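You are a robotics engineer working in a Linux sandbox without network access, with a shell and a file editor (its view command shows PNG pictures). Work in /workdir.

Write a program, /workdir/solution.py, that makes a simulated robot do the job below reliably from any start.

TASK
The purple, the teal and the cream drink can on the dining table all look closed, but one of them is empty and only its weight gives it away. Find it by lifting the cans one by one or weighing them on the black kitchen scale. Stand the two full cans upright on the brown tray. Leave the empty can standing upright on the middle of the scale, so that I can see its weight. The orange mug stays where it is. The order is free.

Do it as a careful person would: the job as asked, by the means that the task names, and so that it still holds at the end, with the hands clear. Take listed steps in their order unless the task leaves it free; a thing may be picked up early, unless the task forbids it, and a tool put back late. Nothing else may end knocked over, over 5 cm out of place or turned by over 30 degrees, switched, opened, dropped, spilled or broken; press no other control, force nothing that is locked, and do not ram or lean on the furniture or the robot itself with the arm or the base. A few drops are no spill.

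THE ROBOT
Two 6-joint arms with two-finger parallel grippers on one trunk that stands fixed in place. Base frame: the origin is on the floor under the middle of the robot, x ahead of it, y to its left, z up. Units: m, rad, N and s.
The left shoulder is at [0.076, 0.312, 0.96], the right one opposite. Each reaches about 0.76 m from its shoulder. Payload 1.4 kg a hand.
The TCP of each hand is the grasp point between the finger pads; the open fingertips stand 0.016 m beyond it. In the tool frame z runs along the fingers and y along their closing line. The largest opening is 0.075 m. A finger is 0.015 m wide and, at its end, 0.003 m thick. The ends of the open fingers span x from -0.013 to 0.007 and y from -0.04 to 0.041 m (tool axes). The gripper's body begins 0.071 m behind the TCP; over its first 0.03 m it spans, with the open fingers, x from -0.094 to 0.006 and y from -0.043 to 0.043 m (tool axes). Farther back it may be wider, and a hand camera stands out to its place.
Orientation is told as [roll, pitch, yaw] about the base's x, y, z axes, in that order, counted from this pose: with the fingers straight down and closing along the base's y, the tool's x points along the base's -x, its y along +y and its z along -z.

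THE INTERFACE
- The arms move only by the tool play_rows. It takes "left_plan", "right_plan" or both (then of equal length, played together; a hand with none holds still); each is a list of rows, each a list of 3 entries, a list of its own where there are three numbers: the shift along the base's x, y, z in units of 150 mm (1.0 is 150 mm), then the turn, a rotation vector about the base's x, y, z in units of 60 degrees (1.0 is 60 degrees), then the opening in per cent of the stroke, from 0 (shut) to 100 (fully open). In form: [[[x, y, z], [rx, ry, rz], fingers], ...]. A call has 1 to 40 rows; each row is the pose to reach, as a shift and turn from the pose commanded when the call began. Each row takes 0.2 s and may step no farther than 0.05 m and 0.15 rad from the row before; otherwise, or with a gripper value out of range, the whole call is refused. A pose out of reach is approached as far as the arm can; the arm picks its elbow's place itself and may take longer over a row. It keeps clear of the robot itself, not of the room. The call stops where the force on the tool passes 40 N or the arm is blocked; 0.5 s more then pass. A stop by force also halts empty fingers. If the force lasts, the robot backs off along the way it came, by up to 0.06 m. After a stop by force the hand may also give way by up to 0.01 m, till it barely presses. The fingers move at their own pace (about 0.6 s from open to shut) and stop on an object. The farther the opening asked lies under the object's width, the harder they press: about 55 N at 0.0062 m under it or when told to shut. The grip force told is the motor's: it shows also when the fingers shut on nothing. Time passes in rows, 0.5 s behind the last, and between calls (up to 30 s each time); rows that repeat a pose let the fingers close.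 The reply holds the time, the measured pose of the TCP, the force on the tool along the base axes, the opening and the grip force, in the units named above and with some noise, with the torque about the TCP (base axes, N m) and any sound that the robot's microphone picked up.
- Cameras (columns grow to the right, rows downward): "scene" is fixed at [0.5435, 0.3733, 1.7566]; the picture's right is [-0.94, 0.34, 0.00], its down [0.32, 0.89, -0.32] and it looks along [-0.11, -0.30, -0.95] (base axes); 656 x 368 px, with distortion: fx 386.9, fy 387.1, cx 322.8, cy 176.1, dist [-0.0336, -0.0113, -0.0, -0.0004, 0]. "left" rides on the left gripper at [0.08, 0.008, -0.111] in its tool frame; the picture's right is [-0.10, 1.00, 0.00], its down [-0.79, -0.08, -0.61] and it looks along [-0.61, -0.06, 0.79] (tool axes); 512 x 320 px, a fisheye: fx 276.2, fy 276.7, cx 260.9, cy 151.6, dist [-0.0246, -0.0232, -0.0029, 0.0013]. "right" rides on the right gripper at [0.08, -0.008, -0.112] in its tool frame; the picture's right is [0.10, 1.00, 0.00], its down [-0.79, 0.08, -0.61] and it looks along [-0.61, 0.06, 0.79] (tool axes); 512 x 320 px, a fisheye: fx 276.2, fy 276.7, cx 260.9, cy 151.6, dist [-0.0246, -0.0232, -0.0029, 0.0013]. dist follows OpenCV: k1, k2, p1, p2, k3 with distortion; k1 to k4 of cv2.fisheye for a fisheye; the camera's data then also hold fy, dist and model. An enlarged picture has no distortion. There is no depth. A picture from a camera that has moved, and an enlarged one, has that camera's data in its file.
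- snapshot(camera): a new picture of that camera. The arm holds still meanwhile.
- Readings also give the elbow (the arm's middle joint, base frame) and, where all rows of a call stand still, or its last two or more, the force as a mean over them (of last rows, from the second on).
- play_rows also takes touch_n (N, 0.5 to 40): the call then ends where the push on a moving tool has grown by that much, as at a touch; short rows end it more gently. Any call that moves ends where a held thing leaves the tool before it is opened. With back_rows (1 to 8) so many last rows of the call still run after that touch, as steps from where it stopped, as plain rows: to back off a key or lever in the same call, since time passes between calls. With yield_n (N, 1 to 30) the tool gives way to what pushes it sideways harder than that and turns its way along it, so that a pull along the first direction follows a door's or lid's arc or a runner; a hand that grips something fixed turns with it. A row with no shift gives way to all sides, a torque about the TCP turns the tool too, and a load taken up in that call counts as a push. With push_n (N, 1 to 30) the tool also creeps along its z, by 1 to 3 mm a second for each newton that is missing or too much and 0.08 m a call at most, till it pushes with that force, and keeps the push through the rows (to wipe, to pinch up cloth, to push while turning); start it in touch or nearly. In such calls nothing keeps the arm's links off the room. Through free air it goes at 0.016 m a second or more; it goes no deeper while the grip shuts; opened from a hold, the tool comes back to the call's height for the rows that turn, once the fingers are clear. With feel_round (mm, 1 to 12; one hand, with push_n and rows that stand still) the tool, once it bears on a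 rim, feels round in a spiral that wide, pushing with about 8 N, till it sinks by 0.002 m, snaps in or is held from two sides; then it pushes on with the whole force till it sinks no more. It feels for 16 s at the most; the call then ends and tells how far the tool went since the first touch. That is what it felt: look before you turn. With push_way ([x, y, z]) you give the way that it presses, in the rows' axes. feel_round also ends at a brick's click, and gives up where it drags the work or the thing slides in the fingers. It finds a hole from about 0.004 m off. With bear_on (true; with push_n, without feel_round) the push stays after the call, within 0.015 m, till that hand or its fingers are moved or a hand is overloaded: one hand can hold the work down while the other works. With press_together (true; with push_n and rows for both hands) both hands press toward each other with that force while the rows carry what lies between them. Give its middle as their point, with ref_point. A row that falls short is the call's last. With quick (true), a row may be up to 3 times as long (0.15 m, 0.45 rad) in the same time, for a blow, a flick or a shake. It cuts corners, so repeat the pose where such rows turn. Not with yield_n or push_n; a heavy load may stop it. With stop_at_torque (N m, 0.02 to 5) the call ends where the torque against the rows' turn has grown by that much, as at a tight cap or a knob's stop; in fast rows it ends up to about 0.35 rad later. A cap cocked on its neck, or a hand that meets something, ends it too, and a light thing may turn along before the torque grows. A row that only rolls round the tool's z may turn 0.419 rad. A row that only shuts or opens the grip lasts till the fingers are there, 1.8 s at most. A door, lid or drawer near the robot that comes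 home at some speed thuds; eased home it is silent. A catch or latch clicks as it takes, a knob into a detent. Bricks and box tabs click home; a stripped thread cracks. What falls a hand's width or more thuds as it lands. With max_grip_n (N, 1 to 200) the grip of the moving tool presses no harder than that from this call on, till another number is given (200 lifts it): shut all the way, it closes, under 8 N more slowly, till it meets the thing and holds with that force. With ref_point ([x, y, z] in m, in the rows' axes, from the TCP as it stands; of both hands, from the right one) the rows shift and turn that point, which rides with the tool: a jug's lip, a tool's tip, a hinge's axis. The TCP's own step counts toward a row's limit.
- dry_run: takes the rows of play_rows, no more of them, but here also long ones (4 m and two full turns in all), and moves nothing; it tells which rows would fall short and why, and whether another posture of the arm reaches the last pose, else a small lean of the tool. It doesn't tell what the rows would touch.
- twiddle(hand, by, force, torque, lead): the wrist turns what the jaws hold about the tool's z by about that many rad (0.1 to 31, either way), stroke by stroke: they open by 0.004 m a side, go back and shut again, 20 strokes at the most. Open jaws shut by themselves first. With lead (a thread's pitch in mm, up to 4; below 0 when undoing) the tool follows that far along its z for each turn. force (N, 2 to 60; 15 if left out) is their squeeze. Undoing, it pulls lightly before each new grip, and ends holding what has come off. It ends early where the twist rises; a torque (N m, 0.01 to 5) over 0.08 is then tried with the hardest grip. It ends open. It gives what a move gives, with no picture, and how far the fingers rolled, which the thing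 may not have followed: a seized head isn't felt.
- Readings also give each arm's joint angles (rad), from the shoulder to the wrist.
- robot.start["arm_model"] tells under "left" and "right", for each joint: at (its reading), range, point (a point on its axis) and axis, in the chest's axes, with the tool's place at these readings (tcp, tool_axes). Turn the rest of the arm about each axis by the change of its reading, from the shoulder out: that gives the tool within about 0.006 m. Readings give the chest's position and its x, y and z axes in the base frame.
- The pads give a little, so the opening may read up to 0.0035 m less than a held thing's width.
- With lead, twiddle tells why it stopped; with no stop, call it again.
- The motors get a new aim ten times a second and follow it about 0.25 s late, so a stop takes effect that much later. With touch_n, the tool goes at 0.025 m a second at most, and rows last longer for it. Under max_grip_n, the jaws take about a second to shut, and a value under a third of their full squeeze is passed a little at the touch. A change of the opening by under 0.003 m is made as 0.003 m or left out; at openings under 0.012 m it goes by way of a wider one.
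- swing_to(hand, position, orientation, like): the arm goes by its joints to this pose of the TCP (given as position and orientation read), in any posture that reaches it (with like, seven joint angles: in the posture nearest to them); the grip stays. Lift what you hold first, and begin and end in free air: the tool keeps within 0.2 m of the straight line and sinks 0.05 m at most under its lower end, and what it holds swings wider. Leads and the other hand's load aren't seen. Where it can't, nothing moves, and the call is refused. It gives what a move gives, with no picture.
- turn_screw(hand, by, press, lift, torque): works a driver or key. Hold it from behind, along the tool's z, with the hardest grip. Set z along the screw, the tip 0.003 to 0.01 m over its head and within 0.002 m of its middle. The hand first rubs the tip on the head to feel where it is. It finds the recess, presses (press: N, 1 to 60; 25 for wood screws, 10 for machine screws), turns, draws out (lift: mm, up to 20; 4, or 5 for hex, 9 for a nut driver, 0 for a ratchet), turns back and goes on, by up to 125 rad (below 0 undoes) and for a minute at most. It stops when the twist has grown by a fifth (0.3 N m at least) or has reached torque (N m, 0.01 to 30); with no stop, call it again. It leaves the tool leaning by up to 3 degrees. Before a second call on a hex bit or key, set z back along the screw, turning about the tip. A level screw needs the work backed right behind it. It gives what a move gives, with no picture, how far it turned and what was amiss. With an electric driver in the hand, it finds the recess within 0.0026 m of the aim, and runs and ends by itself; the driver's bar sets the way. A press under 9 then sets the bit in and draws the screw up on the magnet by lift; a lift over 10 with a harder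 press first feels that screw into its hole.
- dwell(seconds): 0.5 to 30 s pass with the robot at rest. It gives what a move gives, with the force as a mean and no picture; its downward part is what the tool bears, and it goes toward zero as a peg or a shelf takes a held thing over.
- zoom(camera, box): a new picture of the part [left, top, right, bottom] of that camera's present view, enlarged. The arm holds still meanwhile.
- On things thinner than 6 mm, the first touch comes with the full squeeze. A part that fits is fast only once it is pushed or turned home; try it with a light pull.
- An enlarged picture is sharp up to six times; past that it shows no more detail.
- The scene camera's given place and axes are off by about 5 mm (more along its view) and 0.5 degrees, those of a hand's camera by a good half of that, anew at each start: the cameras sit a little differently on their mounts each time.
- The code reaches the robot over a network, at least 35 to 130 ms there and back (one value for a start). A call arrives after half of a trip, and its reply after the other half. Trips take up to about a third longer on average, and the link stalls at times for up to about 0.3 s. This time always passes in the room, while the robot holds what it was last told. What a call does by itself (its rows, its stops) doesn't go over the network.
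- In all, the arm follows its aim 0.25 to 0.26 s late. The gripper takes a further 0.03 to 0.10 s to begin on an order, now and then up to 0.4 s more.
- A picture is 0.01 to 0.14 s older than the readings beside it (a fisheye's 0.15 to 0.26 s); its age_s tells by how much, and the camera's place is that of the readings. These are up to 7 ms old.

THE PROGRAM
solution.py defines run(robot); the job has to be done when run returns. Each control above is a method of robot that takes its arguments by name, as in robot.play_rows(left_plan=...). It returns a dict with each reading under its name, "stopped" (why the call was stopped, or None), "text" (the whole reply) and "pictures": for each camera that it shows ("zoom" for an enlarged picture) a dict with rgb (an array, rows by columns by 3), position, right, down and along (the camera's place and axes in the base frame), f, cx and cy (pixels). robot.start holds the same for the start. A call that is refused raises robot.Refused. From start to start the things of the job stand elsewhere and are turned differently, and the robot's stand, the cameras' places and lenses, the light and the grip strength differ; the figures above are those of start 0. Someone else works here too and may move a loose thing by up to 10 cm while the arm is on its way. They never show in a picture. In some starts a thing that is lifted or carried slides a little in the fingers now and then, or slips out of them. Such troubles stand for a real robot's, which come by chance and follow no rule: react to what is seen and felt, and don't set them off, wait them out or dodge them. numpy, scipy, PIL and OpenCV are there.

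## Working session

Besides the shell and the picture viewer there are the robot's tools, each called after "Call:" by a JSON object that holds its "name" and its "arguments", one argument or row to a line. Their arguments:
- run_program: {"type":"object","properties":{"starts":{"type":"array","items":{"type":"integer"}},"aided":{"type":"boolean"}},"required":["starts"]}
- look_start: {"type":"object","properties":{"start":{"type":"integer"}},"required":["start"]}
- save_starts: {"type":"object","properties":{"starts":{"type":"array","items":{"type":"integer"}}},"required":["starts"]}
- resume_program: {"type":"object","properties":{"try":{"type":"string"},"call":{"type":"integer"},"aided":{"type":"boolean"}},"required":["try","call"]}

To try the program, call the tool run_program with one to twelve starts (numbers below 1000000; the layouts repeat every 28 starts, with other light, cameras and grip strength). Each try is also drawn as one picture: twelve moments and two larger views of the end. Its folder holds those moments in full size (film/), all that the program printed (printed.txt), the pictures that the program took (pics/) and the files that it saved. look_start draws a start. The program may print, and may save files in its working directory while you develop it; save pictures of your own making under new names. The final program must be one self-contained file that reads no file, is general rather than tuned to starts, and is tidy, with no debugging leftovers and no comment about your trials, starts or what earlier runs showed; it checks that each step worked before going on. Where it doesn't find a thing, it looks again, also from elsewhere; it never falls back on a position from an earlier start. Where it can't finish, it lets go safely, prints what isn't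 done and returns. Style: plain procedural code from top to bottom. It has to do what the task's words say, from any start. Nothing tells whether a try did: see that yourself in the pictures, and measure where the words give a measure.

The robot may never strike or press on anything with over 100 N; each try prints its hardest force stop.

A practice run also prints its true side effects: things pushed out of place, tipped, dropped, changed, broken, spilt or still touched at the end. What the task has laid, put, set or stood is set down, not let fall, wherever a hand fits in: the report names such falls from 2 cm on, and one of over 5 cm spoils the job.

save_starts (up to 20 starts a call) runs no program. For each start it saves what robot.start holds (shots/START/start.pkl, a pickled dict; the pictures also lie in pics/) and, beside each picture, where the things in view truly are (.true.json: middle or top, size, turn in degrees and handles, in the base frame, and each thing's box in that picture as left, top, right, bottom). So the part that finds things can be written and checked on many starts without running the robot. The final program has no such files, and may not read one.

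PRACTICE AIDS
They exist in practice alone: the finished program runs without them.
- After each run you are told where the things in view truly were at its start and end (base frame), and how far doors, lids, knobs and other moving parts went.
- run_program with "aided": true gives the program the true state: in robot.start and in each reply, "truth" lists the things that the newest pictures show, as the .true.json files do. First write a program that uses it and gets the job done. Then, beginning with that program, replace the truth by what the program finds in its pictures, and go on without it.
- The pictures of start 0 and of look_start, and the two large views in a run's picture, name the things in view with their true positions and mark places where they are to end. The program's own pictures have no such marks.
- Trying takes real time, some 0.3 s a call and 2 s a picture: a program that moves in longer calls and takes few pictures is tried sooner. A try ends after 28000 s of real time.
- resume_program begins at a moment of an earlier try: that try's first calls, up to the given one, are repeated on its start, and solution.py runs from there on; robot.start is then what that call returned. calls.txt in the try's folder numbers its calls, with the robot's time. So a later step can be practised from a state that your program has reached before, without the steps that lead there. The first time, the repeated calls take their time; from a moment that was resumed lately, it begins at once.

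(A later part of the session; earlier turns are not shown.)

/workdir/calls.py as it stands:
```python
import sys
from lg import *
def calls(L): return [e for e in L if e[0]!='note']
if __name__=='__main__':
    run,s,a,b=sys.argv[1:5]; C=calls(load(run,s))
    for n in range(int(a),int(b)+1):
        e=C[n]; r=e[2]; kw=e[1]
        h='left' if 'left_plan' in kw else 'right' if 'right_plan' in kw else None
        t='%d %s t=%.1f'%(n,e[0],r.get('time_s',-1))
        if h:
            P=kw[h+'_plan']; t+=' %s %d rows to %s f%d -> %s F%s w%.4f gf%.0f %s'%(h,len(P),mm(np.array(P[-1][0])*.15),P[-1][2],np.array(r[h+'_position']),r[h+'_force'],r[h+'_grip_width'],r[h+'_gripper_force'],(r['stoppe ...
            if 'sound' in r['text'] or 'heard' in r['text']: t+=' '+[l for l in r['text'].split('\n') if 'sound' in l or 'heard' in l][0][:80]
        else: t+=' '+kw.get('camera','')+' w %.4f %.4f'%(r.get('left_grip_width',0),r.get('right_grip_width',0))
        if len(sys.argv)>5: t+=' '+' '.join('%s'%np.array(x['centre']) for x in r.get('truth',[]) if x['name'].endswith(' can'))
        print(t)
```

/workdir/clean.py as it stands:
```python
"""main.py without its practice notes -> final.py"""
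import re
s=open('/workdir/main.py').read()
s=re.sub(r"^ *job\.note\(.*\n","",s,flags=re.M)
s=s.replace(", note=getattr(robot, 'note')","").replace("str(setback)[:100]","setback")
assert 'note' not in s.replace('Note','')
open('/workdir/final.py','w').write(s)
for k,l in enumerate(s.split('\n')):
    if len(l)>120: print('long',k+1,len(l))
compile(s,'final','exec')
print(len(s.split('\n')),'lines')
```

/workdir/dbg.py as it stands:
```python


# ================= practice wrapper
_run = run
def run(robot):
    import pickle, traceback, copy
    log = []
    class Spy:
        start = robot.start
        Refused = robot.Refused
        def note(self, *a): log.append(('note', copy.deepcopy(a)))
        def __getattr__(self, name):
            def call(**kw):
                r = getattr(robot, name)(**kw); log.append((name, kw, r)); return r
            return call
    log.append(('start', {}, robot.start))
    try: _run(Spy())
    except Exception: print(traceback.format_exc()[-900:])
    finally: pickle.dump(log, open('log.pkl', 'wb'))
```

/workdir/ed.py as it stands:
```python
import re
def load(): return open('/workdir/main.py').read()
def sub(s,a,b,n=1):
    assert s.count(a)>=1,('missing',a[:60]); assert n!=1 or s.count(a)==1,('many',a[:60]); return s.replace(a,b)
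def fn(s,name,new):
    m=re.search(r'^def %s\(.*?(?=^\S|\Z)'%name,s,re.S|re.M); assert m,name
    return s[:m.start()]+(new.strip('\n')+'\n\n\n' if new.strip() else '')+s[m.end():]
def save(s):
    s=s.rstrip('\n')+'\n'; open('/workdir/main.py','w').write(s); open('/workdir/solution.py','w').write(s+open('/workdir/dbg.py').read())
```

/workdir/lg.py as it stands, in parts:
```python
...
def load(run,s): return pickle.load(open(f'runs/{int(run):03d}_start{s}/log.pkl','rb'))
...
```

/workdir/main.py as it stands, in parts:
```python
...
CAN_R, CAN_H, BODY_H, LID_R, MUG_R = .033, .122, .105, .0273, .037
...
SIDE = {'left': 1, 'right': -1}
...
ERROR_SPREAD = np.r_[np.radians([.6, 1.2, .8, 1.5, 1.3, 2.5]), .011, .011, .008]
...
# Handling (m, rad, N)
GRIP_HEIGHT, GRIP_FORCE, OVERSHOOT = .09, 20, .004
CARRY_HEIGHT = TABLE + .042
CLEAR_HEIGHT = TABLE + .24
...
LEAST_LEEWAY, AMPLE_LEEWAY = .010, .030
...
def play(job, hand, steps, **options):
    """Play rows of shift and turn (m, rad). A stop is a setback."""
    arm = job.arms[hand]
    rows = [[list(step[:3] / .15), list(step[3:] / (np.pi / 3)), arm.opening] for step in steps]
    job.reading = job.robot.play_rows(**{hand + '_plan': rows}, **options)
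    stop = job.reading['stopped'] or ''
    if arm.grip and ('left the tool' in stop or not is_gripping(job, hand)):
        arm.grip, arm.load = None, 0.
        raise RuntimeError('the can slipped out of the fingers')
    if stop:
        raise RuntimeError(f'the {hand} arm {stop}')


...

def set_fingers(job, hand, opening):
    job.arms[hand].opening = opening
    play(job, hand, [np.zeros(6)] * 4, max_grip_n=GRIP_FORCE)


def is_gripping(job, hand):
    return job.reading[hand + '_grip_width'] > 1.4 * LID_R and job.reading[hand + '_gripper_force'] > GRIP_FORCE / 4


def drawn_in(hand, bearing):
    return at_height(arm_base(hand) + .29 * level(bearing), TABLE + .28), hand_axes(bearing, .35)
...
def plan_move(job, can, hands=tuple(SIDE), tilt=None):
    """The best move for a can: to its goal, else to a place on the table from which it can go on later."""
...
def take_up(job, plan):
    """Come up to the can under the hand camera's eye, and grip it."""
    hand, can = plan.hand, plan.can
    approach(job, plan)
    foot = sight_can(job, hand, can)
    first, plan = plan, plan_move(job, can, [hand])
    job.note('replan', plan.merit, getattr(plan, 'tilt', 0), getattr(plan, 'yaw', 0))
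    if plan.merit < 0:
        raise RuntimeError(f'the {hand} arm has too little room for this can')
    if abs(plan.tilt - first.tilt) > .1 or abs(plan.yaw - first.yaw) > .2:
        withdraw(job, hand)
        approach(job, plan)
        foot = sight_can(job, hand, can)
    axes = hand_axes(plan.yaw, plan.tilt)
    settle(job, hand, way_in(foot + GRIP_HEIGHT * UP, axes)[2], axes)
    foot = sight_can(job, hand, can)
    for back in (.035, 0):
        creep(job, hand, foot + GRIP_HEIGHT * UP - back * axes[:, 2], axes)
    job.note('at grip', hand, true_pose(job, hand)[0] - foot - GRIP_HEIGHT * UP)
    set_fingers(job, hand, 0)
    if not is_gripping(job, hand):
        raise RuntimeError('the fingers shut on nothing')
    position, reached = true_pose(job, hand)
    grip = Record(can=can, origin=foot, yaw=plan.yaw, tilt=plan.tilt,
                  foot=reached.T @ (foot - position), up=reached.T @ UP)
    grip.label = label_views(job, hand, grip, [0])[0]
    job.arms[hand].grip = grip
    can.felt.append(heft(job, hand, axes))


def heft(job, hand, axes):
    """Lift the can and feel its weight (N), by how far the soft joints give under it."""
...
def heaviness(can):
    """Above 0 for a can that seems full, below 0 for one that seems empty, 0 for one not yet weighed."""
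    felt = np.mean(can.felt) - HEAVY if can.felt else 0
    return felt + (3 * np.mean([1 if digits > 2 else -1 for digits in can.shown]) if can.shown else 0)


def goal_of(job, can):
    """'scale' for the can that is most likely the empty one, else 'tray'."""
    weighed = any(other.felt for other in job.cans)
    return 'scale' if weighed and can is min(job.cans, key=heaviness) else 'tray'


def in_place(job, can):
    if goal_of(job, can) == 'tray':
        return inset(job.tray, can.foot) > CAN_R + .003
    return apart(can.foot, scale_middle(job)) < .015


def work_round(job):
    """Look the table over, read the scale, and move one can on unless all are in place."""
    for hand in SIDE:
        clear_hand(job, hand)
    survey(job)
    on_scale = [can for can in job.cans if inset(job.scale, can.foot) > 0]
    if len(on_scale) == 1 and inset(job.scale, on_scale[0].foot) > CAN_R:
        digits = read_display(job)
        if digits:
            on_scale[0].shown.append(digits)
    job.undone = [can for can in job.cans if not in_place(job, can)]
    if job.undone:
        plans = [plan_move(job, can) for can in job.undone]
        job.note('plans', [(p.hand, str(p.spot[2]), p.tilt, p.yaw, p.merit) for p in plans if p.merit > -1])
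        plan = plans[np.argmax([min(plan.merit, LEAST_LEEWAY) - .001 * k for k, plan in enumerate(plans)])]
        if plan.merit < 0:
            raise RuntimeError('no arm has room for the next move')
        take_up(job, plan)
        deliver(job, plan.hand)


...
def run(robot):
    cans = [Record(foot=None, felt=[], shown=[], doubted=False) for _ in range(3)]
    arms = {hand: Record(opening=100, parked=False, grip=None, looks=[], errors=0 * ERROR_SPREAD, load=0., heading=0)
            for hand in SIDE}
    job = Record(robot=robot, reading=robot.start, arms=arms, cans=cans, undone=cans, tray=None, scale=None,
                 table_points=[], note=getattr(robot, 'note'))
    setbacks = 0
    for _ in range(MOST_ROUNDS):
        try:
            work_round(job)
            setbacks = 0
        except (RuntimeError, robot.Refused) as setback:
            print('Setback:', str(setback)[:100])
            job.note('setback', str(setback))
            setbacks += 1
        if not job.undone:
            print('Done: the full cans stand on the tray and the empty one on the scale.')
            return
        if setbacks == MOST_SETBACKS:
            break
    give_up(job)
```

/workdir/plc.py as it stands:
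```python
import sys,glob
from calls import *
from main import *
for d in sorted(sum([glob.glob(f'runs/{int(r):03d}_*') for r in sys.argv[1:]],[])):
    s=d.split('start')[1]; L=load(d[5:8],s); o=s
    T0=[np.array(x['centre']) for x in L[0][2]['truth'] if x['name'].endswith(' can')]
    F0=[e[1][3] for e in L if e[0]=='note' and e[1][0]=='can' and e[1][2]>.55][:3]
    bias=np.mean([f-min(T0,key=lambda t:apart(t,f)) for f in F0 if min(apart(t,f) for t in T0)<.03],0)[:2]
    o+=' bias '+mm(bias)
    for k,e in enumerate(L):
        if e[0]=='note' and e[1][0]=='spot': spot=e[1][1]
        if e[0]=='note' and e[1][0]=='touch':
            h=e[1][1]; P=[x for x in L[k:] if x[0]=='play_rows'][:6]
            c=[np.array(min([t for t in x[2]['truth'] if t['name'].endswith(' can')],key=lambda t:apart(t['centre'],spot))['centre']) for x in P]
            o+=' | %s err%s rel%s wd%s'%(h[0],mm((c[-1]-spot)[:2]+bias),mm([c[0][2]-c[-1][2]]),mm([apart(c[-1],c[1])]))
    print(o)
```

Call:
{"name": "run_program", "arguments": {
  "starts": [200,201,202,203,204,205,206,207,208,209,210,211],
  "aided": true
}}

```text
start 200: the program ran to its end; ended at 212 s after 151 calls; force stops 0; side effects: guest can broken; picture: runs/021_start200/film.png
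truly, at the start (base frame, m): drink can middle [0.312, 0.199, 0.808], turned -51.0 degrees; amenity tray middle [0.649, 0.163, 0.758], turned 171.0 degrees; drink can middle [0.32, -0.05, 0.808], turned -89.0 degrees; empty can middle [0.415, 0.027, 0.808], turned -66.0 degrees; kitchen scale pan top [0.58, -0.081, 0.765], turned 180.0 degrees; kitchen scale tare button middle [0.525, 0.023, 0.766], slid to -0.0 (shut 0.0, open 0.002); kitchen scale middle [0.58, -0.063, 0.756], turned 180.0 degrees
truly, at the end (base frame, m): drink can middle [0.691, 0.157, 0.813], turned -24.0 degrees; amenity tray middle [0.649, 0.163, 0.758], turned 170.0 degrees; drink can middle [0.601, 0.17, 0.813], turned -39.0 degrees; empty can middle [0.587, -0.075, 0.826], turned -35.0 degrees; kitchen scale pan top [0.58, -0.081, 0.765], turned 180.0 degrees
truly, parts that move: kitchen scale tare button slides from 0 (shut) to 2 (open) mm: -0 at the start, -0 to -0 on the way, -0 at the end
Setback: the can is not where it was seen
Done: the full cans stand on the tray and the empty one on the scale.

start 201: the program ran to its end; ended at 223 s after 156 calls; force stops 0; side effects: none; picture: runs/021_start201/film.png
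truly, at the start (base frame, m): drink can middle [0.402, 0.131, 0.808], turned -35.0 degrees; amenity tray middle [0.642, 0.162, 0.758], turned 155.0 degrees; drink can middle [0.312, -0.202, 0.808], turned 126.0 degrees; empty can middle [0.331, -0.078, 0.808], turned -146.0 degrees; kitchen scale pan top [0.58, -0.131, 0.765], turned 180.0 degrees; kitchen scale tare button middle [0.525, -0.027, 0.766], slid to -0.0 (shut 0.0, open 0.002); kitchen scale middle [0.58, -0.113, 0.756], turned 180.0 degrees
truly, at the end (base frame, m): drink can middle [0.683, 0.142, 0.813], turned -19.0 degrees; amenity tray middle [0.642, 0.162, 0.758], turned 155.0 degrees; drink can middle [0.597, 0.178, 0.813], turned 175.0 degrees; empty can middle [0.58, -0.119, 0.826], turned -166.0 degrees; kitchen scale pan top [0.58, -0.131, 0.765], turned 180.0 degrees
truly, parts that move: kitchen scale tare button slides from 0 (shut) to 2 (open) mm: -0 at the start, -0 to -0 on the way, -0 at the end
Setback: the can is not where it was seen
Done: the full cans stand on the tray and the empty one on the scale.

start 202: the program ran to its end; ended at 229 s after 163 calls; force stops 0; side effects: none; picture: runs/021_start202/film.png
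truly, at the start (base frame, m): drink can middle [0.496, 0.126, 0.808], turned -140.0 degrees; amenity tray middle [0.7, 0.215, 0.758], turned 11.0 degrees; drink can middle [0.485, -0.077, 0.808], turned -140.0 degrees; empty can middle [0.381, 0.035, 0.808], turned -134.0 degrees; kitchen scale pan top [0.63, -0.081, 0.765], turned 180.0 degrees; kitchen scale tare button middle [0.575, 0.023, 0.766], slid to -0.0 (shut 0.0, open 0.002)
truly, at the end (base frame, m): drink can middle [0.744, 0.219, 0.813], turned -106.0 degrees; amenity tray middle [0.7, 0.215, 0.758], turned 11.0 degrees; drink can middle [0.655, 0.198, 0.813], turned -114.0 degrees; empty can middle [0.633, -0.083, 0.826], turned -142.0 degrees; kitchen scale pan top [0.63, -0.081, 0.765], turned 180.0 degrees
truly, parts that move: kitchen scale tare button slides from 0 (shut) to 2 (open) mm: -0 at the start, -0 to -0 on the way, -0 at the end
Setback: the can slipped out of the fingers
Done: the full cans stand on the tray and the empty one on the scale.

start 203: the program ran to its end; ended at 189 s after 137 calls; force stops 0; side effects: none; picture: runs/021_start203/film.png
truly, at the start (base frame, m): drink can middle [0.455, 0.067, 0.808], turned -42.0 degrees; amenity tray middle [0.751, 0.093, 0.758], turned -157.0 degrees; drink can middle [0.441, -0.196, 0.808], turned 139.0 degrees; empty can middle [0.465, -0.046, 0.808], turned -18.0 degrees; kitchen scale pan top [0.63, -0.181, 0.765], turned 180.0 degrees; kitchen scale tare button middle [0.575, -0.077, 0.766], slid to -0.0 (shut 0.0, open 0.002); kitchen scale middle [0.63, -0.163, 0.756], turned 180.0 degrees
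truly, at the end (base frame, m): drink can middle [0.76, 0.109, 0.813], turned -37.0 degrees; amenity tray middle [0.751, 0.093, 0.758], turned -157.0 degrees; drink can middle [0.695, 0.055, 0.813], turned -162.0 degrees; empty can middle [0.632, -0.18, 0.826], turned -17.0 degrees; kitchen scale pan top [0.63, -0.181, 0.765], turned 180.0 degrees
truly, parts that move: kitchen scale tare button slides from 0 (shut) to 2 (open) mm: -0 at the start, -0 to -0 on the way, -0 at the end
Done: the full cans stand on the tray and the empty one on the scale.

start 204: the program ran to its end; ended at 210 s after 156 calls; force stops 0; side effects: none; picture: runs/021_start204/film.png
truly, at the start (base frame, m): drink can middle [0.337, 0.153, 0.808], turned 161.0 degrees; amenity tray middle [0.547, 0.137, 0.758], turned 1.0 degrees; drink can middle [0.352, -0.206, 0.808], turned 106.0 degrees; empty can middle [0.407, -0.071, 0.808], turned -8.0 degrees; kitchen scale pan top [0.58, -0.181, 0.765], turned 180.0 degrees; kitchen scale tare button middle [0.525, -0.077, 0.766], slid to -0.0 (shut 0.0, open 0.002); kitchen scale middle [0.58, -0.163, 0.756], turned 180.0 degrees
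truly, at the end (base frame, m): drink can middle [0.588, 0.136, 0.813], turned 176.0 degrees; amenity tray middle [0.547, 0.137, 0.758], turned 1.0 degrees; drink can middle [0.491, 0.134, 0.813], turned 145.0 degrees; empty can middle [0.579, -0.182, 0.826], turned -20.0 degrees; kitchen scale pan top [0.58, -0.181, 0.765], turned 180.0 degrees
truly, parts that move: kitchen scale tare button slides from 0 (shut) to 2 (open) mm: -0 at the start, -0 to -0 on the way, -0 at the end
Setback: the can is not where it was seen
Done: the full cans stand on the tray and the empty one on the scale.

start 205: the program ran to its end; ended at 150 s after 121 calls; force stops 0; side effects: none; picture: runs/021_start205/film.png
truly, at the start (base frame, m): drink can middle [0.33, 0.172, 0.808], turned -89.0 degrees; amenity tray middle [0.73, 0.136, 0.758], turned -174.0 degrees; drink can middle [0.431, -0.055, 0.808], turned -122.0 degrees; empty can middle [0.326, 0.057, 0.808], turned 14.0 degrees; kitchen scale pan top [0.58, -0.131, 0.765], turned -180.0 degrees; kitchen scale tare button middle [0.525, -0.027, 0.766], slid to -0.0 (shut 0.0, open 0.002); kitchen scale middle [0.58, -0.113, 0.756], turned -180.0 degrees
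truly, at the end (base frame, m): drink can middle [0.712, 0.144, 0.813], turned -43.0 degrees; amenity tray middle [0.73, 0.136, 0.758], turned -174.0 degrees; drink can middle [0.431, -0.055, 0.808], turned -122.0 degrees; empty can middle [0.574, -0.128, 0.826], turned -20.0 degrees
truly, parts that move: kitchen scale tare button slides from 0 (shut) to 2 (open) mm: -0 at the start, -0 to -0 on the way, -0 at the end
Setback: no arm has room for the next move
Setback: no arm has room for the next move
Setback: no arm has room for the next move
Setback: no arm has room for the next move
Setback: no arm has room for the next move
Setback: no arm has room for the next move
Not done: 1 of the full cans not seen standing on the tray.

start 206: the program ran to its end; ended at 200 s after 140 calls; force stops 0; side effects: none; picture: runs/021_start206/film.png
truly, at the start (base frame, m): drink can middle [0.324, 0.116, 0.808], turned 172.0 degrees; amenity tray middle [0.689, 0.103, 0.758], turned 177.0 degrees; drink can middle [0.35, -0.14, 0.808], turned 115.0 degrees; empty can middle [0.309, -0.005, 0.808], turned -168.0 degrees; kitchen scale pan top [0.58, -0.131, 0.765], turned 180.0 degrees; kitchen scale tare button middle [0.525, -0.027, 0.766], slid to -0.0 (shut 0.0, open 0.002); kitchen scale middle [0.58, -0.113, 0.756], turned 180.0 degrees
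truly, at the end (base frame, m): drink can middle [0.715, 0.118, 0.813], turned -137.0 degrees; amenity tray middle [0.689, 0.103, 0.758], turned 177.0 degrees; drink can middle [0.629, 0.114, 0.813], turned 163.0 degrees; empty can middle [0.578, -0.128, 0.826], turned 152.0 degrees; kitchen scale pan top [0.58, -0.131, 0.765], turned 180.0 degrees
truly, parts that move: kitchen scale tare button slides from 0 (shut) to 2 (open) mm: -0 at the start, -0 to -0 on the way, -0 at the end
Done: the full cans stand on the tray and the empty one on the scale.

start 207: the program ran to its end; ended at 188 s after 151 calls; force stops 0; side effects: guest can broken; picture: runs/021_start207/film.png
truly, at the start (base frame, m): drink can middle [0.33, 0.115, 0.808], turned -107.0 degrees; amenity tray middle [0.65, 0.165, 0.758], turned -164.0 degrees; drink can middle [0.306, -0.124, 0.808], turned -111.0 degrees; empty can middle [0.403, -0.095, 0.808], turned 180.0 degrees; kitchen scale pan top [0.58, -0.131, 0.765], turned 180.0 degrees; kitchen scale tare button middle [0.525, -0.027, 0.766], slid to -0.0 (shut 0.0, open 0.002); kitchen scale middle [0.58, -0.113, 0.756], turned 180.0 degrees
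truly, at the end (base frame, m): drink can middle [0.685, 0.183, 0.813], turned -64.0 degrees; amenity tray middle [0.65, 0.165, 0.758], turned -164.0 degrees; drink can middle [0.598, 0.15, 0.813], turned -58.0 degrees; empty can middle [0.582, -0.132, 0.826], turned 148.0 degrees; kitchen scale pan top [0.58, -0.131, 0.765], turned 180.0 degrees
truly, parts that move: kitchen scale tare button slides from 0 (shut) to 2 (open) mm: -0 at the start, -0 to -0 on the way, -0 at the end
Done: the full cans stand on the tray and the empty one on the scale.

start 208: the program ran to its end; ended at 199 s after 140 calls; force stops 0; side effects: none; picture: runs/021_start208/film.png
truly, at the start (base frame, m): drink can middle [0.383, 0.151, 0.808], turned -104.0 degrees; amenity tray middle [0.608, 0.191, 0.758], turned 15.0 degrees; drink can middle [0.356, -0.04, 0.808], turned -118.0 degrees; empty can middle [0.4, 0.057, 0.808], turned -180.0 degrees; kitchen scale pan top [0.58, -0.081, 0.765], turned 180.0 degrees; kitchen scale tare button middle [0.525, 0.023, 0.766], slid to -0.0 (shut 0.0, open 0.002); kitchen scale middle [0.58, -0.063, 0.756], turned 180.0 degrees
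truly, at the end (base frame, m): drink can middle [0.65, 0.199, 0.813], turned -58.0 degrees; amenity tray middle [0.608, 0.191, 0.758], turned 15.0 degrees; drink can middle [0.564, 0.169, 0.813], turned -70.0 degrees; empty can middle [0.585, -0.075, 0.826], turned -137.0 degrees; kitchen scale pan top [0.58, -0.081, 0.765], turned 180.0 degrees
truly, parts that move: kitchen scale tare button slides from 0 (shut) to 2 (open) mm: -0 at the start, -0 to -0 on the way, -0 at the end
Done: the full cans stand on the tray and the empty one on the scale.

start 209: the program ran to its end; ended at 213 s after 148 calls; force stops 0; side effects: none; picture: runs/021_start209/film.png
truly, at the start (base frame, m): drink can middle [0.324, 0.143, 0.808], turned 108.0 degrees; amenity tray middle [0.547, 0.122, 0.758], turned 174.0 degrees; drink can middle [0.338, -0.174, 0.808], turned 63.0 degrees; empty can middle [0.408, -0.035, 0.808], turned -22.0 degrees; kitchen scale pan top [0.58, -0.131, 0.765], turned 180.0 degrees; kitchen scale tare button middle [0.525, -0.027, 0.766], slid to -0.0 (shut 0.0, open 0.002); kitchen scale middle [0.58, -0.113, 0.756], turned 180.0 degrees
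truly, at the end (base frame, m): drink can middle [0.593, 0.116, 0.813], turned 150.0 degrees; amenity tray middle [0.547, 0.122, 0.758], turned 174.0 degrees; drink can middle [0.498, 0.121, 0.813], turned 101.0 degrees; empty can middle [0.575, -0.129, 0.826], turned -32.0 degrees; kitchen scale pan top [0.58, -0.131, 0.765], turned 180.0 degrees
truly, parts that move: kitchen scale tare button slides from 0 (shut) to 2 (open) mm: -0 at the start, -0 to -0 on the way, -0 at the end
Done: the full cans stand on the tray and the empty one on the scale.

start 210: the program ran to its end; ended at 191 s after 143 calls; force stops 0; side effects: none; picture: runs/021_start210/film.png
truly, at the start (base frame, m): drink can middle [0.393, 0.179, 0.808], turned 42.0 degrees; amenity tray middle [0.724, 0.18, 0.758], turned 175.0 degrees; drink can middle [0.372, -0.093, 0.808], turned -10.0 degrees; empty can middle [0.352, 0.037, 0.808], turned -18.0 degrees; kitchen scale pan top [0.58, -0.081, 0.765], turned 180.0 degrees; kitchen scale tare button middle [0.525, 0.023, 0.766], slid to -0.0 (shut 0.0, open 0.002); kitchen scale middle [0.58, -0.063, 0.756], turned 180.0 degrees
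truly, at the end (base frame, m): drink can middle [0.75, 0.192, 0.813], turned 73.0 degrees; amenity tray middle [0.724, 0.18, 0.758], turned 175.0 degrees; drink can middle [0.663, 0.173, 0.813], turned 39.0 degrees; empty can middle [0.582, -0.074, 0.826], turned -42.0 degrees
truly, parts that move: kitchen scale tare button slides from 0 (shut) to 2 (open) mm: -0 at the start, -0 to -0 on the way, -0 at the end
Done: the full cans stand on the tray and the empty one on the scale.

start 211: the program ran to its end; ended at 215 s after 152 calls; force stops 0; side effects: none; picture: runs/021_start211/film.png
truly, at the start (base frame, m): drink can middle [0.434, 0.252, 0.808], turned -102.0 degrees; amenity tray middle [0.656, 0.182, 0.758], turned 178.0 degrees; drink can middle [0.427, -0.092, 0.808], turned -53.0 degrees; empty can middle [0.445, 0.109, 0.808], turned -12.0 degrees; kitchen scale pan top [0.58, -0.081, 0.765], turned 180.0 degrees; kitchen scale tare button middle [0.525, 0.023, 0.766], slid to -0.0 (shut 0.0, open 0.002); kitchen scale middle [0.58, -0.063, 0.756], turned 180.0 degrees
truly, at the end (base frame, m): drink can middle [0.706, 0.185, 0.813], turned -103.0 degrees; amenity tray middle [0.656, 0.182, 0.758], turned 178.0 degrees; drink can middle [0.608, 0.185, 0.813], turned -21.0 degrees; empty can middle [0.583, -0.082, 0.826], turned -20.0 degrees; kitchen scale pan top [0.58, -0.081, 0.765], turned 180.0 degrees
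truly, parts that move: kitchen scale tare button slides from 0 (shut) to 2 (open) mm: -0 at the start, -0 to -0 on the way, -0 at the end
Setback: the can is not where it was seen
Done: the full cans stand on the tray and the empty one on the scale.
```

```bash
cd /workdir && cat > gf.py <<'E'
from lg import *
import re
for run in sys.argv[1:]:
  for d in sorted(glob.glob('runs/%03d_*/log.pkl'%int(run))):
    s=int(re.findall(r'start(\d+)',d)[0]); L=pickle.load(open(d,'rb'))
    grips=[];cur=None
    for e in L:
        if e[0]=='play_rows':
            h='left' if 'left_plan' in e[1] else 'right'; r=e[2]
            if e[1][h+'_plan'][-1][2]==0:
                if cur is None: cur=dict(h=h,w=[],f=[],F=[]); grips.append(cur)
                cur['w'].append(r[h+'_grip_width']); cur['f'].append(r[h+'_gripper_force']); cur['F'].append(r[h+'_force'][2])
            else: cur=None
    print(s,' | '.join('%s w %.1f..%.1f f %.0f/%.0f Fz %.0f'%(g['h'][0],1e3*g['w'][0],1e3*min(g['w']),g['f'][0],max(g['f']),max(g['F'])) for g in grips if g['w'][0]<.0642))
E
python gf.py 21 20 14; grep -il "broken\|crush\|crack\|crumpl" runs/021_start20[07]/*.txt; python - <<'E'
import sys; sys.path.insert(0,'/workdir')
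from lg import *
import os; os.chdir('/workdir')
for s in (200,207):
    n=0
    for e in load(21,s):
        if e[0] not in('note','start'):
            n+=1
            t=e[2].get('text','')
            for l in t.split('\n'):
                if any(w in l.lower() for w in('sound','heard','crack','crush','crunch','click')) and 'none' not in l.lower(): print(s,n,l[:200])
E
```

```text
200 l w 61.4..59.8 f 16/17 Fz 3
201 r w 63.5..63.5 f 16/17 Fz 5
202 r w 64.0..63.4 f 17/17 Fz 4
203 r w 63.6..63.6 f 17/17 Fz 4
204 r w 63.5..63.5 f 16/17 Fz 5
205 r w 62.3..61.6 f 19/20 Fz 5
206 r w 63.2..63.2 f 16/16 Fz 4
207 r w 60.1..56.8 f 15/17 Fz 5
208 l w 63.5..63.5 f 18/18 Fz 3
209 r w 63.2..63.2 f 16/17 Fz 4
210 r w 63.2..63.2 f 17/17 Fz 5
211 r w 63.4..63.1 f 16/16 Fz 2
1012 l w 62.2..60.5 f 16/17 Fz 4
1025 l w 63.6..63.6 f 18/19 Fz 3
1037 r w 62.9..62.1 f 15/16 Fz 3
1038 r w 63.6..63.6 f 16/17 Fz 4
1040 l w 63.8..63.8 f 17/18 Fz 4
1047 r w 63.2..63.2 f 17/18 Fz 6
1058 r w 62.9..62.4 f 17/17 Fz 4
64 l w 63.9..63.3 f 16/17 Fz 4
57 r w 62.6..61.0 f 15/16 Fz 3
59 r w 63.3..63.3 f 16/17 Fz 4
62 r w 64.1..64.1 f 16/17 Fz 5
64 r w 63.6..63.6 f 16/17 Fz 4
68 l w 62.8..62.1 f 16/17 Fz 3
71 r w 63.6..63.6 f 17/18 Fz 4
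78 l w 63.7..63.7 f 16/18 Fz 2 | r w 63.4..63.4 f 16/17 Fz 4 | l w 63.7..63.7 f 15/18 Fz 4
80 r w 63.4..63.4 f 18/18 Fz 5
87 r w 63.0..63.0 f 16/17 Fz 4
89 l w 63.6..63.0 f 16/17 Fz 3
92 r w 62.3..61.9 f 16/17 Fz 4 | l w 63.3..63.3 f 17/17 Fz 3
93 
200 81 heard: crack
207 71 heard: crack
```

```bash
cd /workdir && python lg.py 21 205 confirm can plans spot touch heft "at grip" slide | head -40; python plc.py 21
```

```text
6 confirm [ 0.569 -0.126] 90
7 confirm [0.721 0.12 ] 6
8 can 0.00 0.89 [0.321 0.16  0.747]
9 can 0.00 0.84 [0.316 0.046 0.747]
10 can 0.00 0.81 [ 0.42  -0.066  0.747]
10 plans left 0.755 t60 y-58 m14 | right 0.747 t35 y53 m20 | left 0.755 t60 y-5 m16
16 can 0.00 0.89 [0.322 0.159 0.747]
20 at grip   -2    0   -1
23 heft left W 2.59 F[0.6, -0.3, -5.8] w 0.0651 at   -7    2   16
24 heft left W 3.07 F[-0.2, 0.1, -6.4] w 0.0651 at   -0   -0   35
25 spot [0.714 0.139 0.755] 0.01 [3.065]
27 slide 0.0 0.93626773
29 slide 0.0 0.95307124
31 slide 0.0 0.536358
34 slide -0.001 0.54609
41 touch [11.5  9.7  8.9  8.6  7.9]     3    0    8
49 can 0.00 0.88 [0.714 0.139 0.755]
50 can 0.00 0.85 [0.317 0.045 0.747]
51 can 0.00 0.81 [ 0.421 -0.066  0.747]
51 plans right 0.765 t35 y53 m31 | left 0.755 t70 y-5 m-17
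57 can 0.00 0.68 [0.317 0.045 0.747]
61 at grip    1    1    1
64 heft right W 0.84 F[-3.3, -3.9, -2.4] w 0.0623 at    3    4   26
65 heft right W 0.27 F[-3.3, -4.3, -2.7] w 0.0625 at    2   -1   37
66 spot [ 0.569 -0.144  0.765] 0.032 [0.274]
68 slide 0.0 0.89523965
70 slide 0.0 0.781999
72 slide 0.002 0.5620758
75 slide 0.0 0.6963044
85 touch [11.7  6.9  0.8 -0.8 -2.6 -2.8 -3.1]     3    1   -3
93 can 0.00 0.88 [0.699 0.129 0.755]
94 can 0.00 0.91 [ 0.569 -0.144  0.765]
95 can 0.00 0.81 [ 0.421 -0.066  0.747]
96 plans left 0.755 t70 y-45 m-16
98 can 0.00 0.88 [0.699 0.129 0.755]
99 can 0.00 0.91 [ 0.563 -0.139  0.765]
100 can 0.00 0.81 [ 0.421 -0.066  0.747]
101 plans left 0.755 t70 y-45 m-16
103 can 0.00 0.88 [0.699 0.129 0.755]
104 can 0.00 0.91 [ 0.563 -0.138  0.765]
200 bias   -5    1 | l err  -4    4 rel   0 wd   0 | l err   6    5 rel   1 wd   0 | l err  -0    2 rel   0 wd   0
201 bias    1    3 | l err  -3   -6 rel   0 wd   0 | r err  -1   11 rel   0 wd   0 | l err  -2   -9 rel   0 wd   0
202 bias   12   13 | l err  -1   -6 rel   0 wd   0 | r err   4   -3 rel   0 wd   0 | l err   3   -7 rel   1 wd   0
203 bias   13   -0 | l err  -3    3 rel   1 wd   0 | r err   3    2 rel   0 wd   0 | l err  -2   -1 rel   0 wd   0
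204 bias   -2   -5 | l err   3   -3 rel   0 wd   0 | r err   1   -1 rel   0 wd   0 | l err   1   -3 rel   0 wd   0
205 bias  -10  -12 | l err -11   -7 rel   0 wd   0 | r err  -4    4 rel   0 wd   0
206 bias   -0   -2 | l err   2    3 rel   0 wd   0 | r err  -2    3 rel   0 wd   0 | l err   1   -5 rel   0 wd   0
207 bias   12    1 | l err  -9    3 rel   1 wd   0 | r err   1    0 rel   0 wd   0 | l err   0   -4 rel   0 wd   0
208 bias    5   -3 | l err  -2    3 rel   0 wd   0 | l err   6    7 rel   0 wd   0 | l err   5   -3 rel   0 wd   0
209 bias   -7    8 | l err  -5    2 rel   0 wd   0 | r err  -5    2 rel   0 wd   0 | l err  -0   -4 rel   0 wd   0
210 bias   -1  -10 | l err  -4    1 rel   0 wd   0 | r err   0    6 rel   0 wd   0 | l err  -5   -6 rel   0 wd   0
211 bias   -3    2 | l err  -2    4 rel   0 wd   0 | r err   5   -1 rel   0 wd   0 | l err   0    0 rel   0 wd   0
```

```bash
cd /workdir && python - <<'E'
from calls import *
for run,s,a,b in ((21,200,76,100),(21,207,66,90),(20,1012,0,0)):
    C=calls(load(run,s)); o=[]
    for n,e in enumerate(C):
        if e[0]=='play_rows':
            h='left' if 'left_plan' in e[1] else 'right'; r=e[2]
            if e[1][h+'_plan'][-1][2]==0 and r[h+'_grip_width']<.0643: o.append('%d t%.0f w%.1f f%.1f%s'%(n,r['time_s'],1e3*r[h+'_grip_width'],r[h+'_gripper_force'],' CRACK' if 'crack' in r['text'] else ''))
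    print(s,'; '.join(o))
C=calls(load(21,207)); print(C[69][2]['text']); print(C[69][1].keys())
import glob,re
W=[]
for d in sorted(glob.glob('runs/0[012]*/log.pkl')):
    try: L=pickle.load(open(d,'rb'))
    except Exception: continue
    prev=None
    for e in L:
        if e[0]=='play_rows' and 'max_grip_n' in e[1]:
            h='left' if 'left_plan' in e[1] else 'right'; r=e[2]
            if e[1][h+'_plan'][-1][2]==0 and r[h+'_grip_width']>.05: W.append((e[1]['max_grip_n'],r[h+'_grip_width'],r[h+'_gripper_force'],d[5:18]))
for g in sorted({w[0] for w in W}):
    X=[w for w in W if w[0]==g]; print('max',g,len(X))
    if len(X)<30: print('  ',' '.join('%.1f/%.0f'%(1e3*w[1],w[2]) for w in sorted(X)))
    else:
        a=np.array([w[1:3] for w in X]); 
        for lo,hi in ((.055,.062),(.062,.063),(.063,.0642),(.0642,.0647),(.0647,.0655),(.0655,.08)):
            k=(a[:,0]>=lo)&(a[:,0]<hi)
            if k.any(): print('  ',lo,hi,k.sum(),'force',a[k,1].min(),a[k,1].mean().round(1),a[k,1].max())
E
```

```text
200 78 t122 w61.4 f16.4; 80 t123 w60.2 f16.5; 81 t124 w59.8 f16.3 CRACK; 83 t126 w59.8 f16.4; 85 t127 w59.8 f15.8; 87 t129 w59.8 f16.1; 89 t131 w59.8 f16.3; 92 t132 w59.8 f16.5; 93 t133 w59.8 f16.3; 94 t134 w59.8 f15.6; 95 t135 w59.8 f16.0; 96 t136 w59.8 f15.7; 97 t137 w59.8 f16.1; 98 t138 w59.8 f16.6; 99 t140 w59.8 f16.3
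207 38 t51 w63.9 f16.6; 41 t53 w63.9 f16.4; 42 t54 w63.9 f16.1; 43 t55 w63.9 f16.7; 44 t56 w63.9 f16.4; 45 t57 w63.9 f16.4; 46 t58 w63.9 f16.9; 47 t58 w63.9 f16.9; 48 t60 w63.9 f16.3; 49 t61 w63.9 f16.6; 50 t62 w63.9 f16.3; 69 t94 w60.1 f15.0; 71 t95 w56.9 f16.9 CRACK; 72 t96 w56.8 f15.9; 74 t98 w56.8 f16.1; 76 t100 w56.8 f15.9; 78 t101 w56.8 f15.8; 80 t103 w56.8 f16.0; 83 t105 w56.8 f16.3; 84 t106 w56.8 f16.0; 85 t106 w56.8 f16.2; 86 t108 w56.8 f16.0; 87 t108 w56.8 f15.8; 88 t109 w56.8 f15.6; 89 t110 w56.8 f16.6; 90 t111 w56.8 f16.0; 91 t112 w56.8 f16.0; 92 t113 w56.8 f16.4; 93 t115 w56.8 f16.5
1012 61 t95 w62.2 f15.9; 63 t97 w60.5 f15.8; 64 t98 w60.5 f15.9; 66 t100 w60.5 f15.8; 68 t101 w60.5 f15.4; 70 t103 w60.5 f15.9; 72 t105 w60.5 f16.0; 75 t107 w60.5 f15.9; 76 t108 w60.5 f16.4; 77 t109 w60.5 f16.6; 78 t110 w60.5 f16.4; 79 t111 w60.5 f16.2; 80 t112 w60.5 f16.0; 81 t113 w60.5 f16.5; 82 t114 w60.5 f16.6; 83 t115 w60.5 f16.7; 84 t116 w60.5 f16.9; 85 t118 w60.5 f16.3
time_s: 93.8
left_position: [0.2155, 0.5333, 1.0269]
left_orientation: [0.043, -0.373, 0.925]
left_force: [0.8, 0.9, 1.1]
left_mean force: [0.72, 0.36, 0.82]
left_wrist_torque: [0.02, 0.06, 0.0]
left_grip_width: 0.0749
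left_gripper_force: 0.0
left_joint angles: [-0.96, -0.133, 0.0, 1.766, 1.134, 1.602, -0.031]
left_elbow: [0.051, 0.2879, 1.222]
right_position: [0.4073, -0.0869, 0.8418]
right_orientation: [-0.021, -0.546, 0.883]
right_force: [-2.1, -2.7, 0.9]
right_mean force: [-2.7, -2.28, 0.84]
right_wrist_torque: [-0.03, 0.04, -0.02]
right_grip_width: 0.0601
right_gripper_force: 15.0
right_joint angles: [0.515, 0.354, 0.0, 2.03, 0.236, 1.401, -0.318]
right_elbow: [0.1569, -0.2449, 1.208]
right joints allow a turn about the tool's z of: [2.443, -1.745]
chest position: [0.0, 0.0001, 0.9599]
chest axes: [[1.0, 0.0, 0.0], [0.0, 1.0, 0.0], [0.0, 0.0, 1.0]]
dict_keys(['right_plan', 'max_grip_n'])
max 20 256
   0.055 0.062 4 force 15.0 15.7 16.4
   0.062 0.063 16 force 14.8 16.4 18.8
   0.063 0.0642 68 force 15.2 16.5 18.2
   0.0642 0.0647 2 force 16.2 17.6 19.1
   0.0647 0.0655 101 force 15.7 17.5 21.2
   0.0655 0.08 65 force 15.9 17.4 20.4
```

```bash
cd /workdir && cat > e13.py <<'E'
from ed import *
s=load()
s=sub(s,"GRIP_HEIGHT, GRIP_FORCE, OVERSHOOT = .09, 20, .004\n","GRIP_HEIGHT, OVERSHOOT = .09, .004\nLIGHT_GRIP, FIRM_GRIP = 7, 20\n")
s=fn(s,'set_fingers','''
def set_fingers(job, hand, opening, squeeze=FIRM_GRIP):
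    job.arms[hand].opening, job.arms[hand].squeeze = opening, squeeze
    play(job, hand, [np.zeros(6)] * 4, max_grip_n=squeeze)
''')
s=fn(s,'is_gripping','''
def is_gripping(job, hand):
    width, force = job.reading[hand + '_grip_width'], job.reading[hand + '_gripper_force']
    return width > 1.4 * LID_R and force > job.arms[hand].squeeze / 4
''')
s=sub(s,"    set_fingers(job, hand, 0)\n","    set_fingers(job, hand, 0, LIGHT_GRIP)\n")
s=sub(s,'''    """Come up to the can under the hand camera's eye, and grip it."""''','''    """Come up to the can under the hand camera's eye, and lift it. Only a full can bears a firm grip."""''')
s=sub(s,"""    can.felt.append(heft(job, hand, axes))
""","""    can.felt.append(heft(job, hand, axes))
    if heaviness(can) > 0:
        set_fingers(job, hand, 0, FIRM_GRIP)
""")
s=sub(s,"""    arms = {hand: Record(opening=100, parked=False, grip=None, looks=[], errors=0 * ERROR_SPREAD, load=0., heading=0)
            for hand in SIDE}""","""    arms = {hand: Record(opening=100, squeeze=0, grip=None, load=0., heading=0, parked=False,
                         looks=[], errors=0 * ERROR_SPREAD) for hand in SIDE}""")
s=sub(s,"""        plans = [plan_move(job, can) for can in job.undone]
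        job.note('plans', [(p.hand, str(p.spot[2]), p.tilt, p.yaw, p.merit) for p in plans if p.merit > -1])
        plan = plans[np.argmax([min(plan.merit, LEAST_LEEWAY) - .001 * k for k, plan in enumerate(plans)])]
        if plan.merit < 0:
            raise RuntimeError('no arm has room for the next move')
        take_up(job, plan)
""","""        plan = next_move(job)
        take_up(job, plan)
""")
s=sub(s,"def work_round(job):",'''def next_move(job):
    """The first move with enough room. A can on the tray is shifted if it leaves too little for the second."""
    plans = [plan_move(job, can) for can in job.undone]
    ranks = [min(plan.merit, LEAST_LEEWAY) - .001 * k for k, plan in enumerate(plans)]
    on_tray = [can for can in job.cans if goal_of(job, can) == 'tray' and in_place(job, can)]
    if len(on_tray) == 1:
        plans.append(plan_move(job, on_tray[0]))
        ranks.append(min(plans[-1].merit, 1.5 * LEAST_LEEWAY) - .008)
    job.note('plans', [(p.hand, str(p.spot[2]), p.tilt, p.yaw, p.merit) for p in plans if p.merit > -1])
    plan = plans[np.argmax(ranks)]
    if plan.merit < 0:
        raise RuntimeError('no arm has room for the next move')
    return plan


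def work_round(job):''')
save(s)
E
python e13.py && python clean.py
```

```text
1095 lines
```

Call:
{"name": "run_program", "arguments": {
  "starts": [207,200,205,202],
  "aided": true
}}

```text
start 207: the program ran to its end; ended at 259 s after 189 calls; force stops 0; side effects: none; picture: runs/022_start207/film.png
truly, at the start (base frame, m): drink can middle [0.33, 0.115, 0.808], turned -107.0 degrees; amenity tray middle [0.65, 0.165, 0.758], turned -164.0 degrees; drink can middle [0.306, -0.124, 0.808], turned -111.0 degrees; empty can middle [0.403, -0.095, 0.808], turned 180.0 degrees; kitchen scale pan top [0.58, -0.131, 0.765], turned 180.0 degrees; kitchen scale tare button middle [0.525, -0.027, 0.766], slid to -0.0 (shut 0.0, open 0.002); kitchen scale middle [0.58, -0.113, 0.756], turned 180.0 degrees
truly, at the end (base frame, m): drink can middle [0.698, 0.184, 0.813], turned -94.0 degrees; amenity tray middle [0.65, 0.165, 0.758], turned -164.0 degrees; drink can middle [0.601, 0.153, 0.813], turned -68.0 degrees; empty can middle [0.581, -0.132, 0.826], turned 148.0 degrees; kitchen scale pan top [0.58, -0.131, 0.765], turned 180.0 degrees
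truly, parts that move: kitchen scale tare button slides from 0 (shut) to 2 (open) mm: -0 at the start, -0 to -0 on the way, -0 at the end
Setback: the can is not where it was seen
Setback: the can slipped out of the fingers
Done: the full cans stand on the tray and the empty one on the scale.

start 200: the program ran to its end; ended at 224 s after 154 calls; force stops 0; side effects: none; picture: runs/022_start200/film.png
truly, at the start (base frame, m): drink can middle [0.312, 0.199, 0.808], turned -51.0 degrees; amenity tray middle [0.649, 0.163, 0.758], turned 171.0 degrees; drink can middle [0.32, -0.05, 0.808], turned -89.0 degrees; empty can middle [0.415, 0.027, 0.808], turned -66.0 degrees; kitchen scale pan top [0.58, -0.081, 0.765], turned 180.0 degrees; kitchen scale tare button middle [0.525, 0.023, 0.766], slid to -0.0 (shut 0.0, open 0.002); kitchen scale middle [0.58, -0.063, 0.756], turned 180.0 degrees
truly, at the end (base frame, m): drink can middle [0.694, 0.163, 0.813], turned -2.0 degrees; amenity tray middle [0.649, 0.163, 0.758], turned 170.0 degrees; drink can middle [0.602, 0.166, 0.813], turned -40.0 degrees; empty can middle [0.577, -0.08, 0.826], turned -85.0 degrees; kitchen scale pan top [0.58, -0.081, 0.765], turned 180.0 degrees
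truly, parts that move: kitchen scale tare button slides from 0 (shut) to 2 (open) mm: -0 at the start, -0 to -0 on the way, -0 at the end
Setback: the can is not where it was seen
Done: the full cans stand on the tray and the empty one on the scale.

start 205: the program ran to its end; ended at 354 s after 241 calls; force stops 0; side effects: none; picture: runs/022_start205/film.png
truly, at the start (base frame, m): drink can middle [0.33, 0.172, 0.808], turned -89.0 degrees; amenity tray middle [0.73, 0.136, 0.758], turned -174.0 degrees; drink can middle [0.431, -0.055, 0.808], turned -122.0 degrees; empty can middle [0.326, 0.057, 0.808], turned 14.0 degrees; kitchen scale pan top [0.58, -0.131, 0.765], turned -180.0 degrees; kitchen scale tare button middle [0.525, -0.027, 0.766], slid to -0.0 (shut 0.0, open 0.002); kitchen scale middle [0.58, -0.113, 0.756], turned -180.0 degrees
truly, at the end (base frame, m): drink can middle [0.738, 0.146, 0.813], turned -45.0 degrees; amenity tray middle [0.73, 0.136, 0.758], turned -174.0 degrees; drink can middle [0.661, 0.144, 0.813], turned -79.0 degrees; empty can middle [0.574, -0.128, 0.826], turned -21.0 degrees
truly, parts that move: kitchen scale tare button slides from 0 (shut) to 2 (open) mm: -0 at the start, -0 to -0 on the way, -0 at the end
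Setback: the can slipped out of the fingers
Setback: the can slipped out of the fingers
Done: the full cans stand on the tray and the empty one on the scale.

start 202: the program ran to its end; ended at 285 s after 191 calls; force stops 0; side effects: none; picture: runs/022_start202/film.png
truly, at the start (base frame, m): drink can middle [0.496, 0.126, 0.808], turned -140.0 degrees; amenity tray middle [0.7, 0.215, 0.758], turned 11.0 degrees; drink can middle [0.485, -0.077, 0.808], turned -140.0 degrees; empty can middle [0.381, 0.035, 0.808], turned -134.0 degrees; kitchen scale pan top [0.63, -0.081, 0.765], turned 180.0 degrees; kitchen scale tare button middle [0.575, 0.023, 0.766], slid to -0.0 (shut 0.0, open 0.002)
truly, at the end (base frame, m): drink can middle [0.744, 0.221, 0.813], turned -108.0 degrees; amenity tray middle [0.7, 0.215, 0.758], turned 11.0 degrees; drink can middle [0.656, 0.199, 0.813], turned -107.0 degrees; empty can middle [0.633, -0.085, 0.826], turned -144.0 degrees; kitchen scale pan top [0.63, -0.081, 0.765], turned 180.0 degrees
truly, parts that move: kitchen scale tare button slides from 0 (shut) to 2 (open) mm: -0 at the start, -0 to -0 on the way, -0 at the end
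Setback: the can slipped out of the fingers
Setback: the can slipped out of the fingers
Done: the full cans stand on the tray and the empty one on the scale.
```

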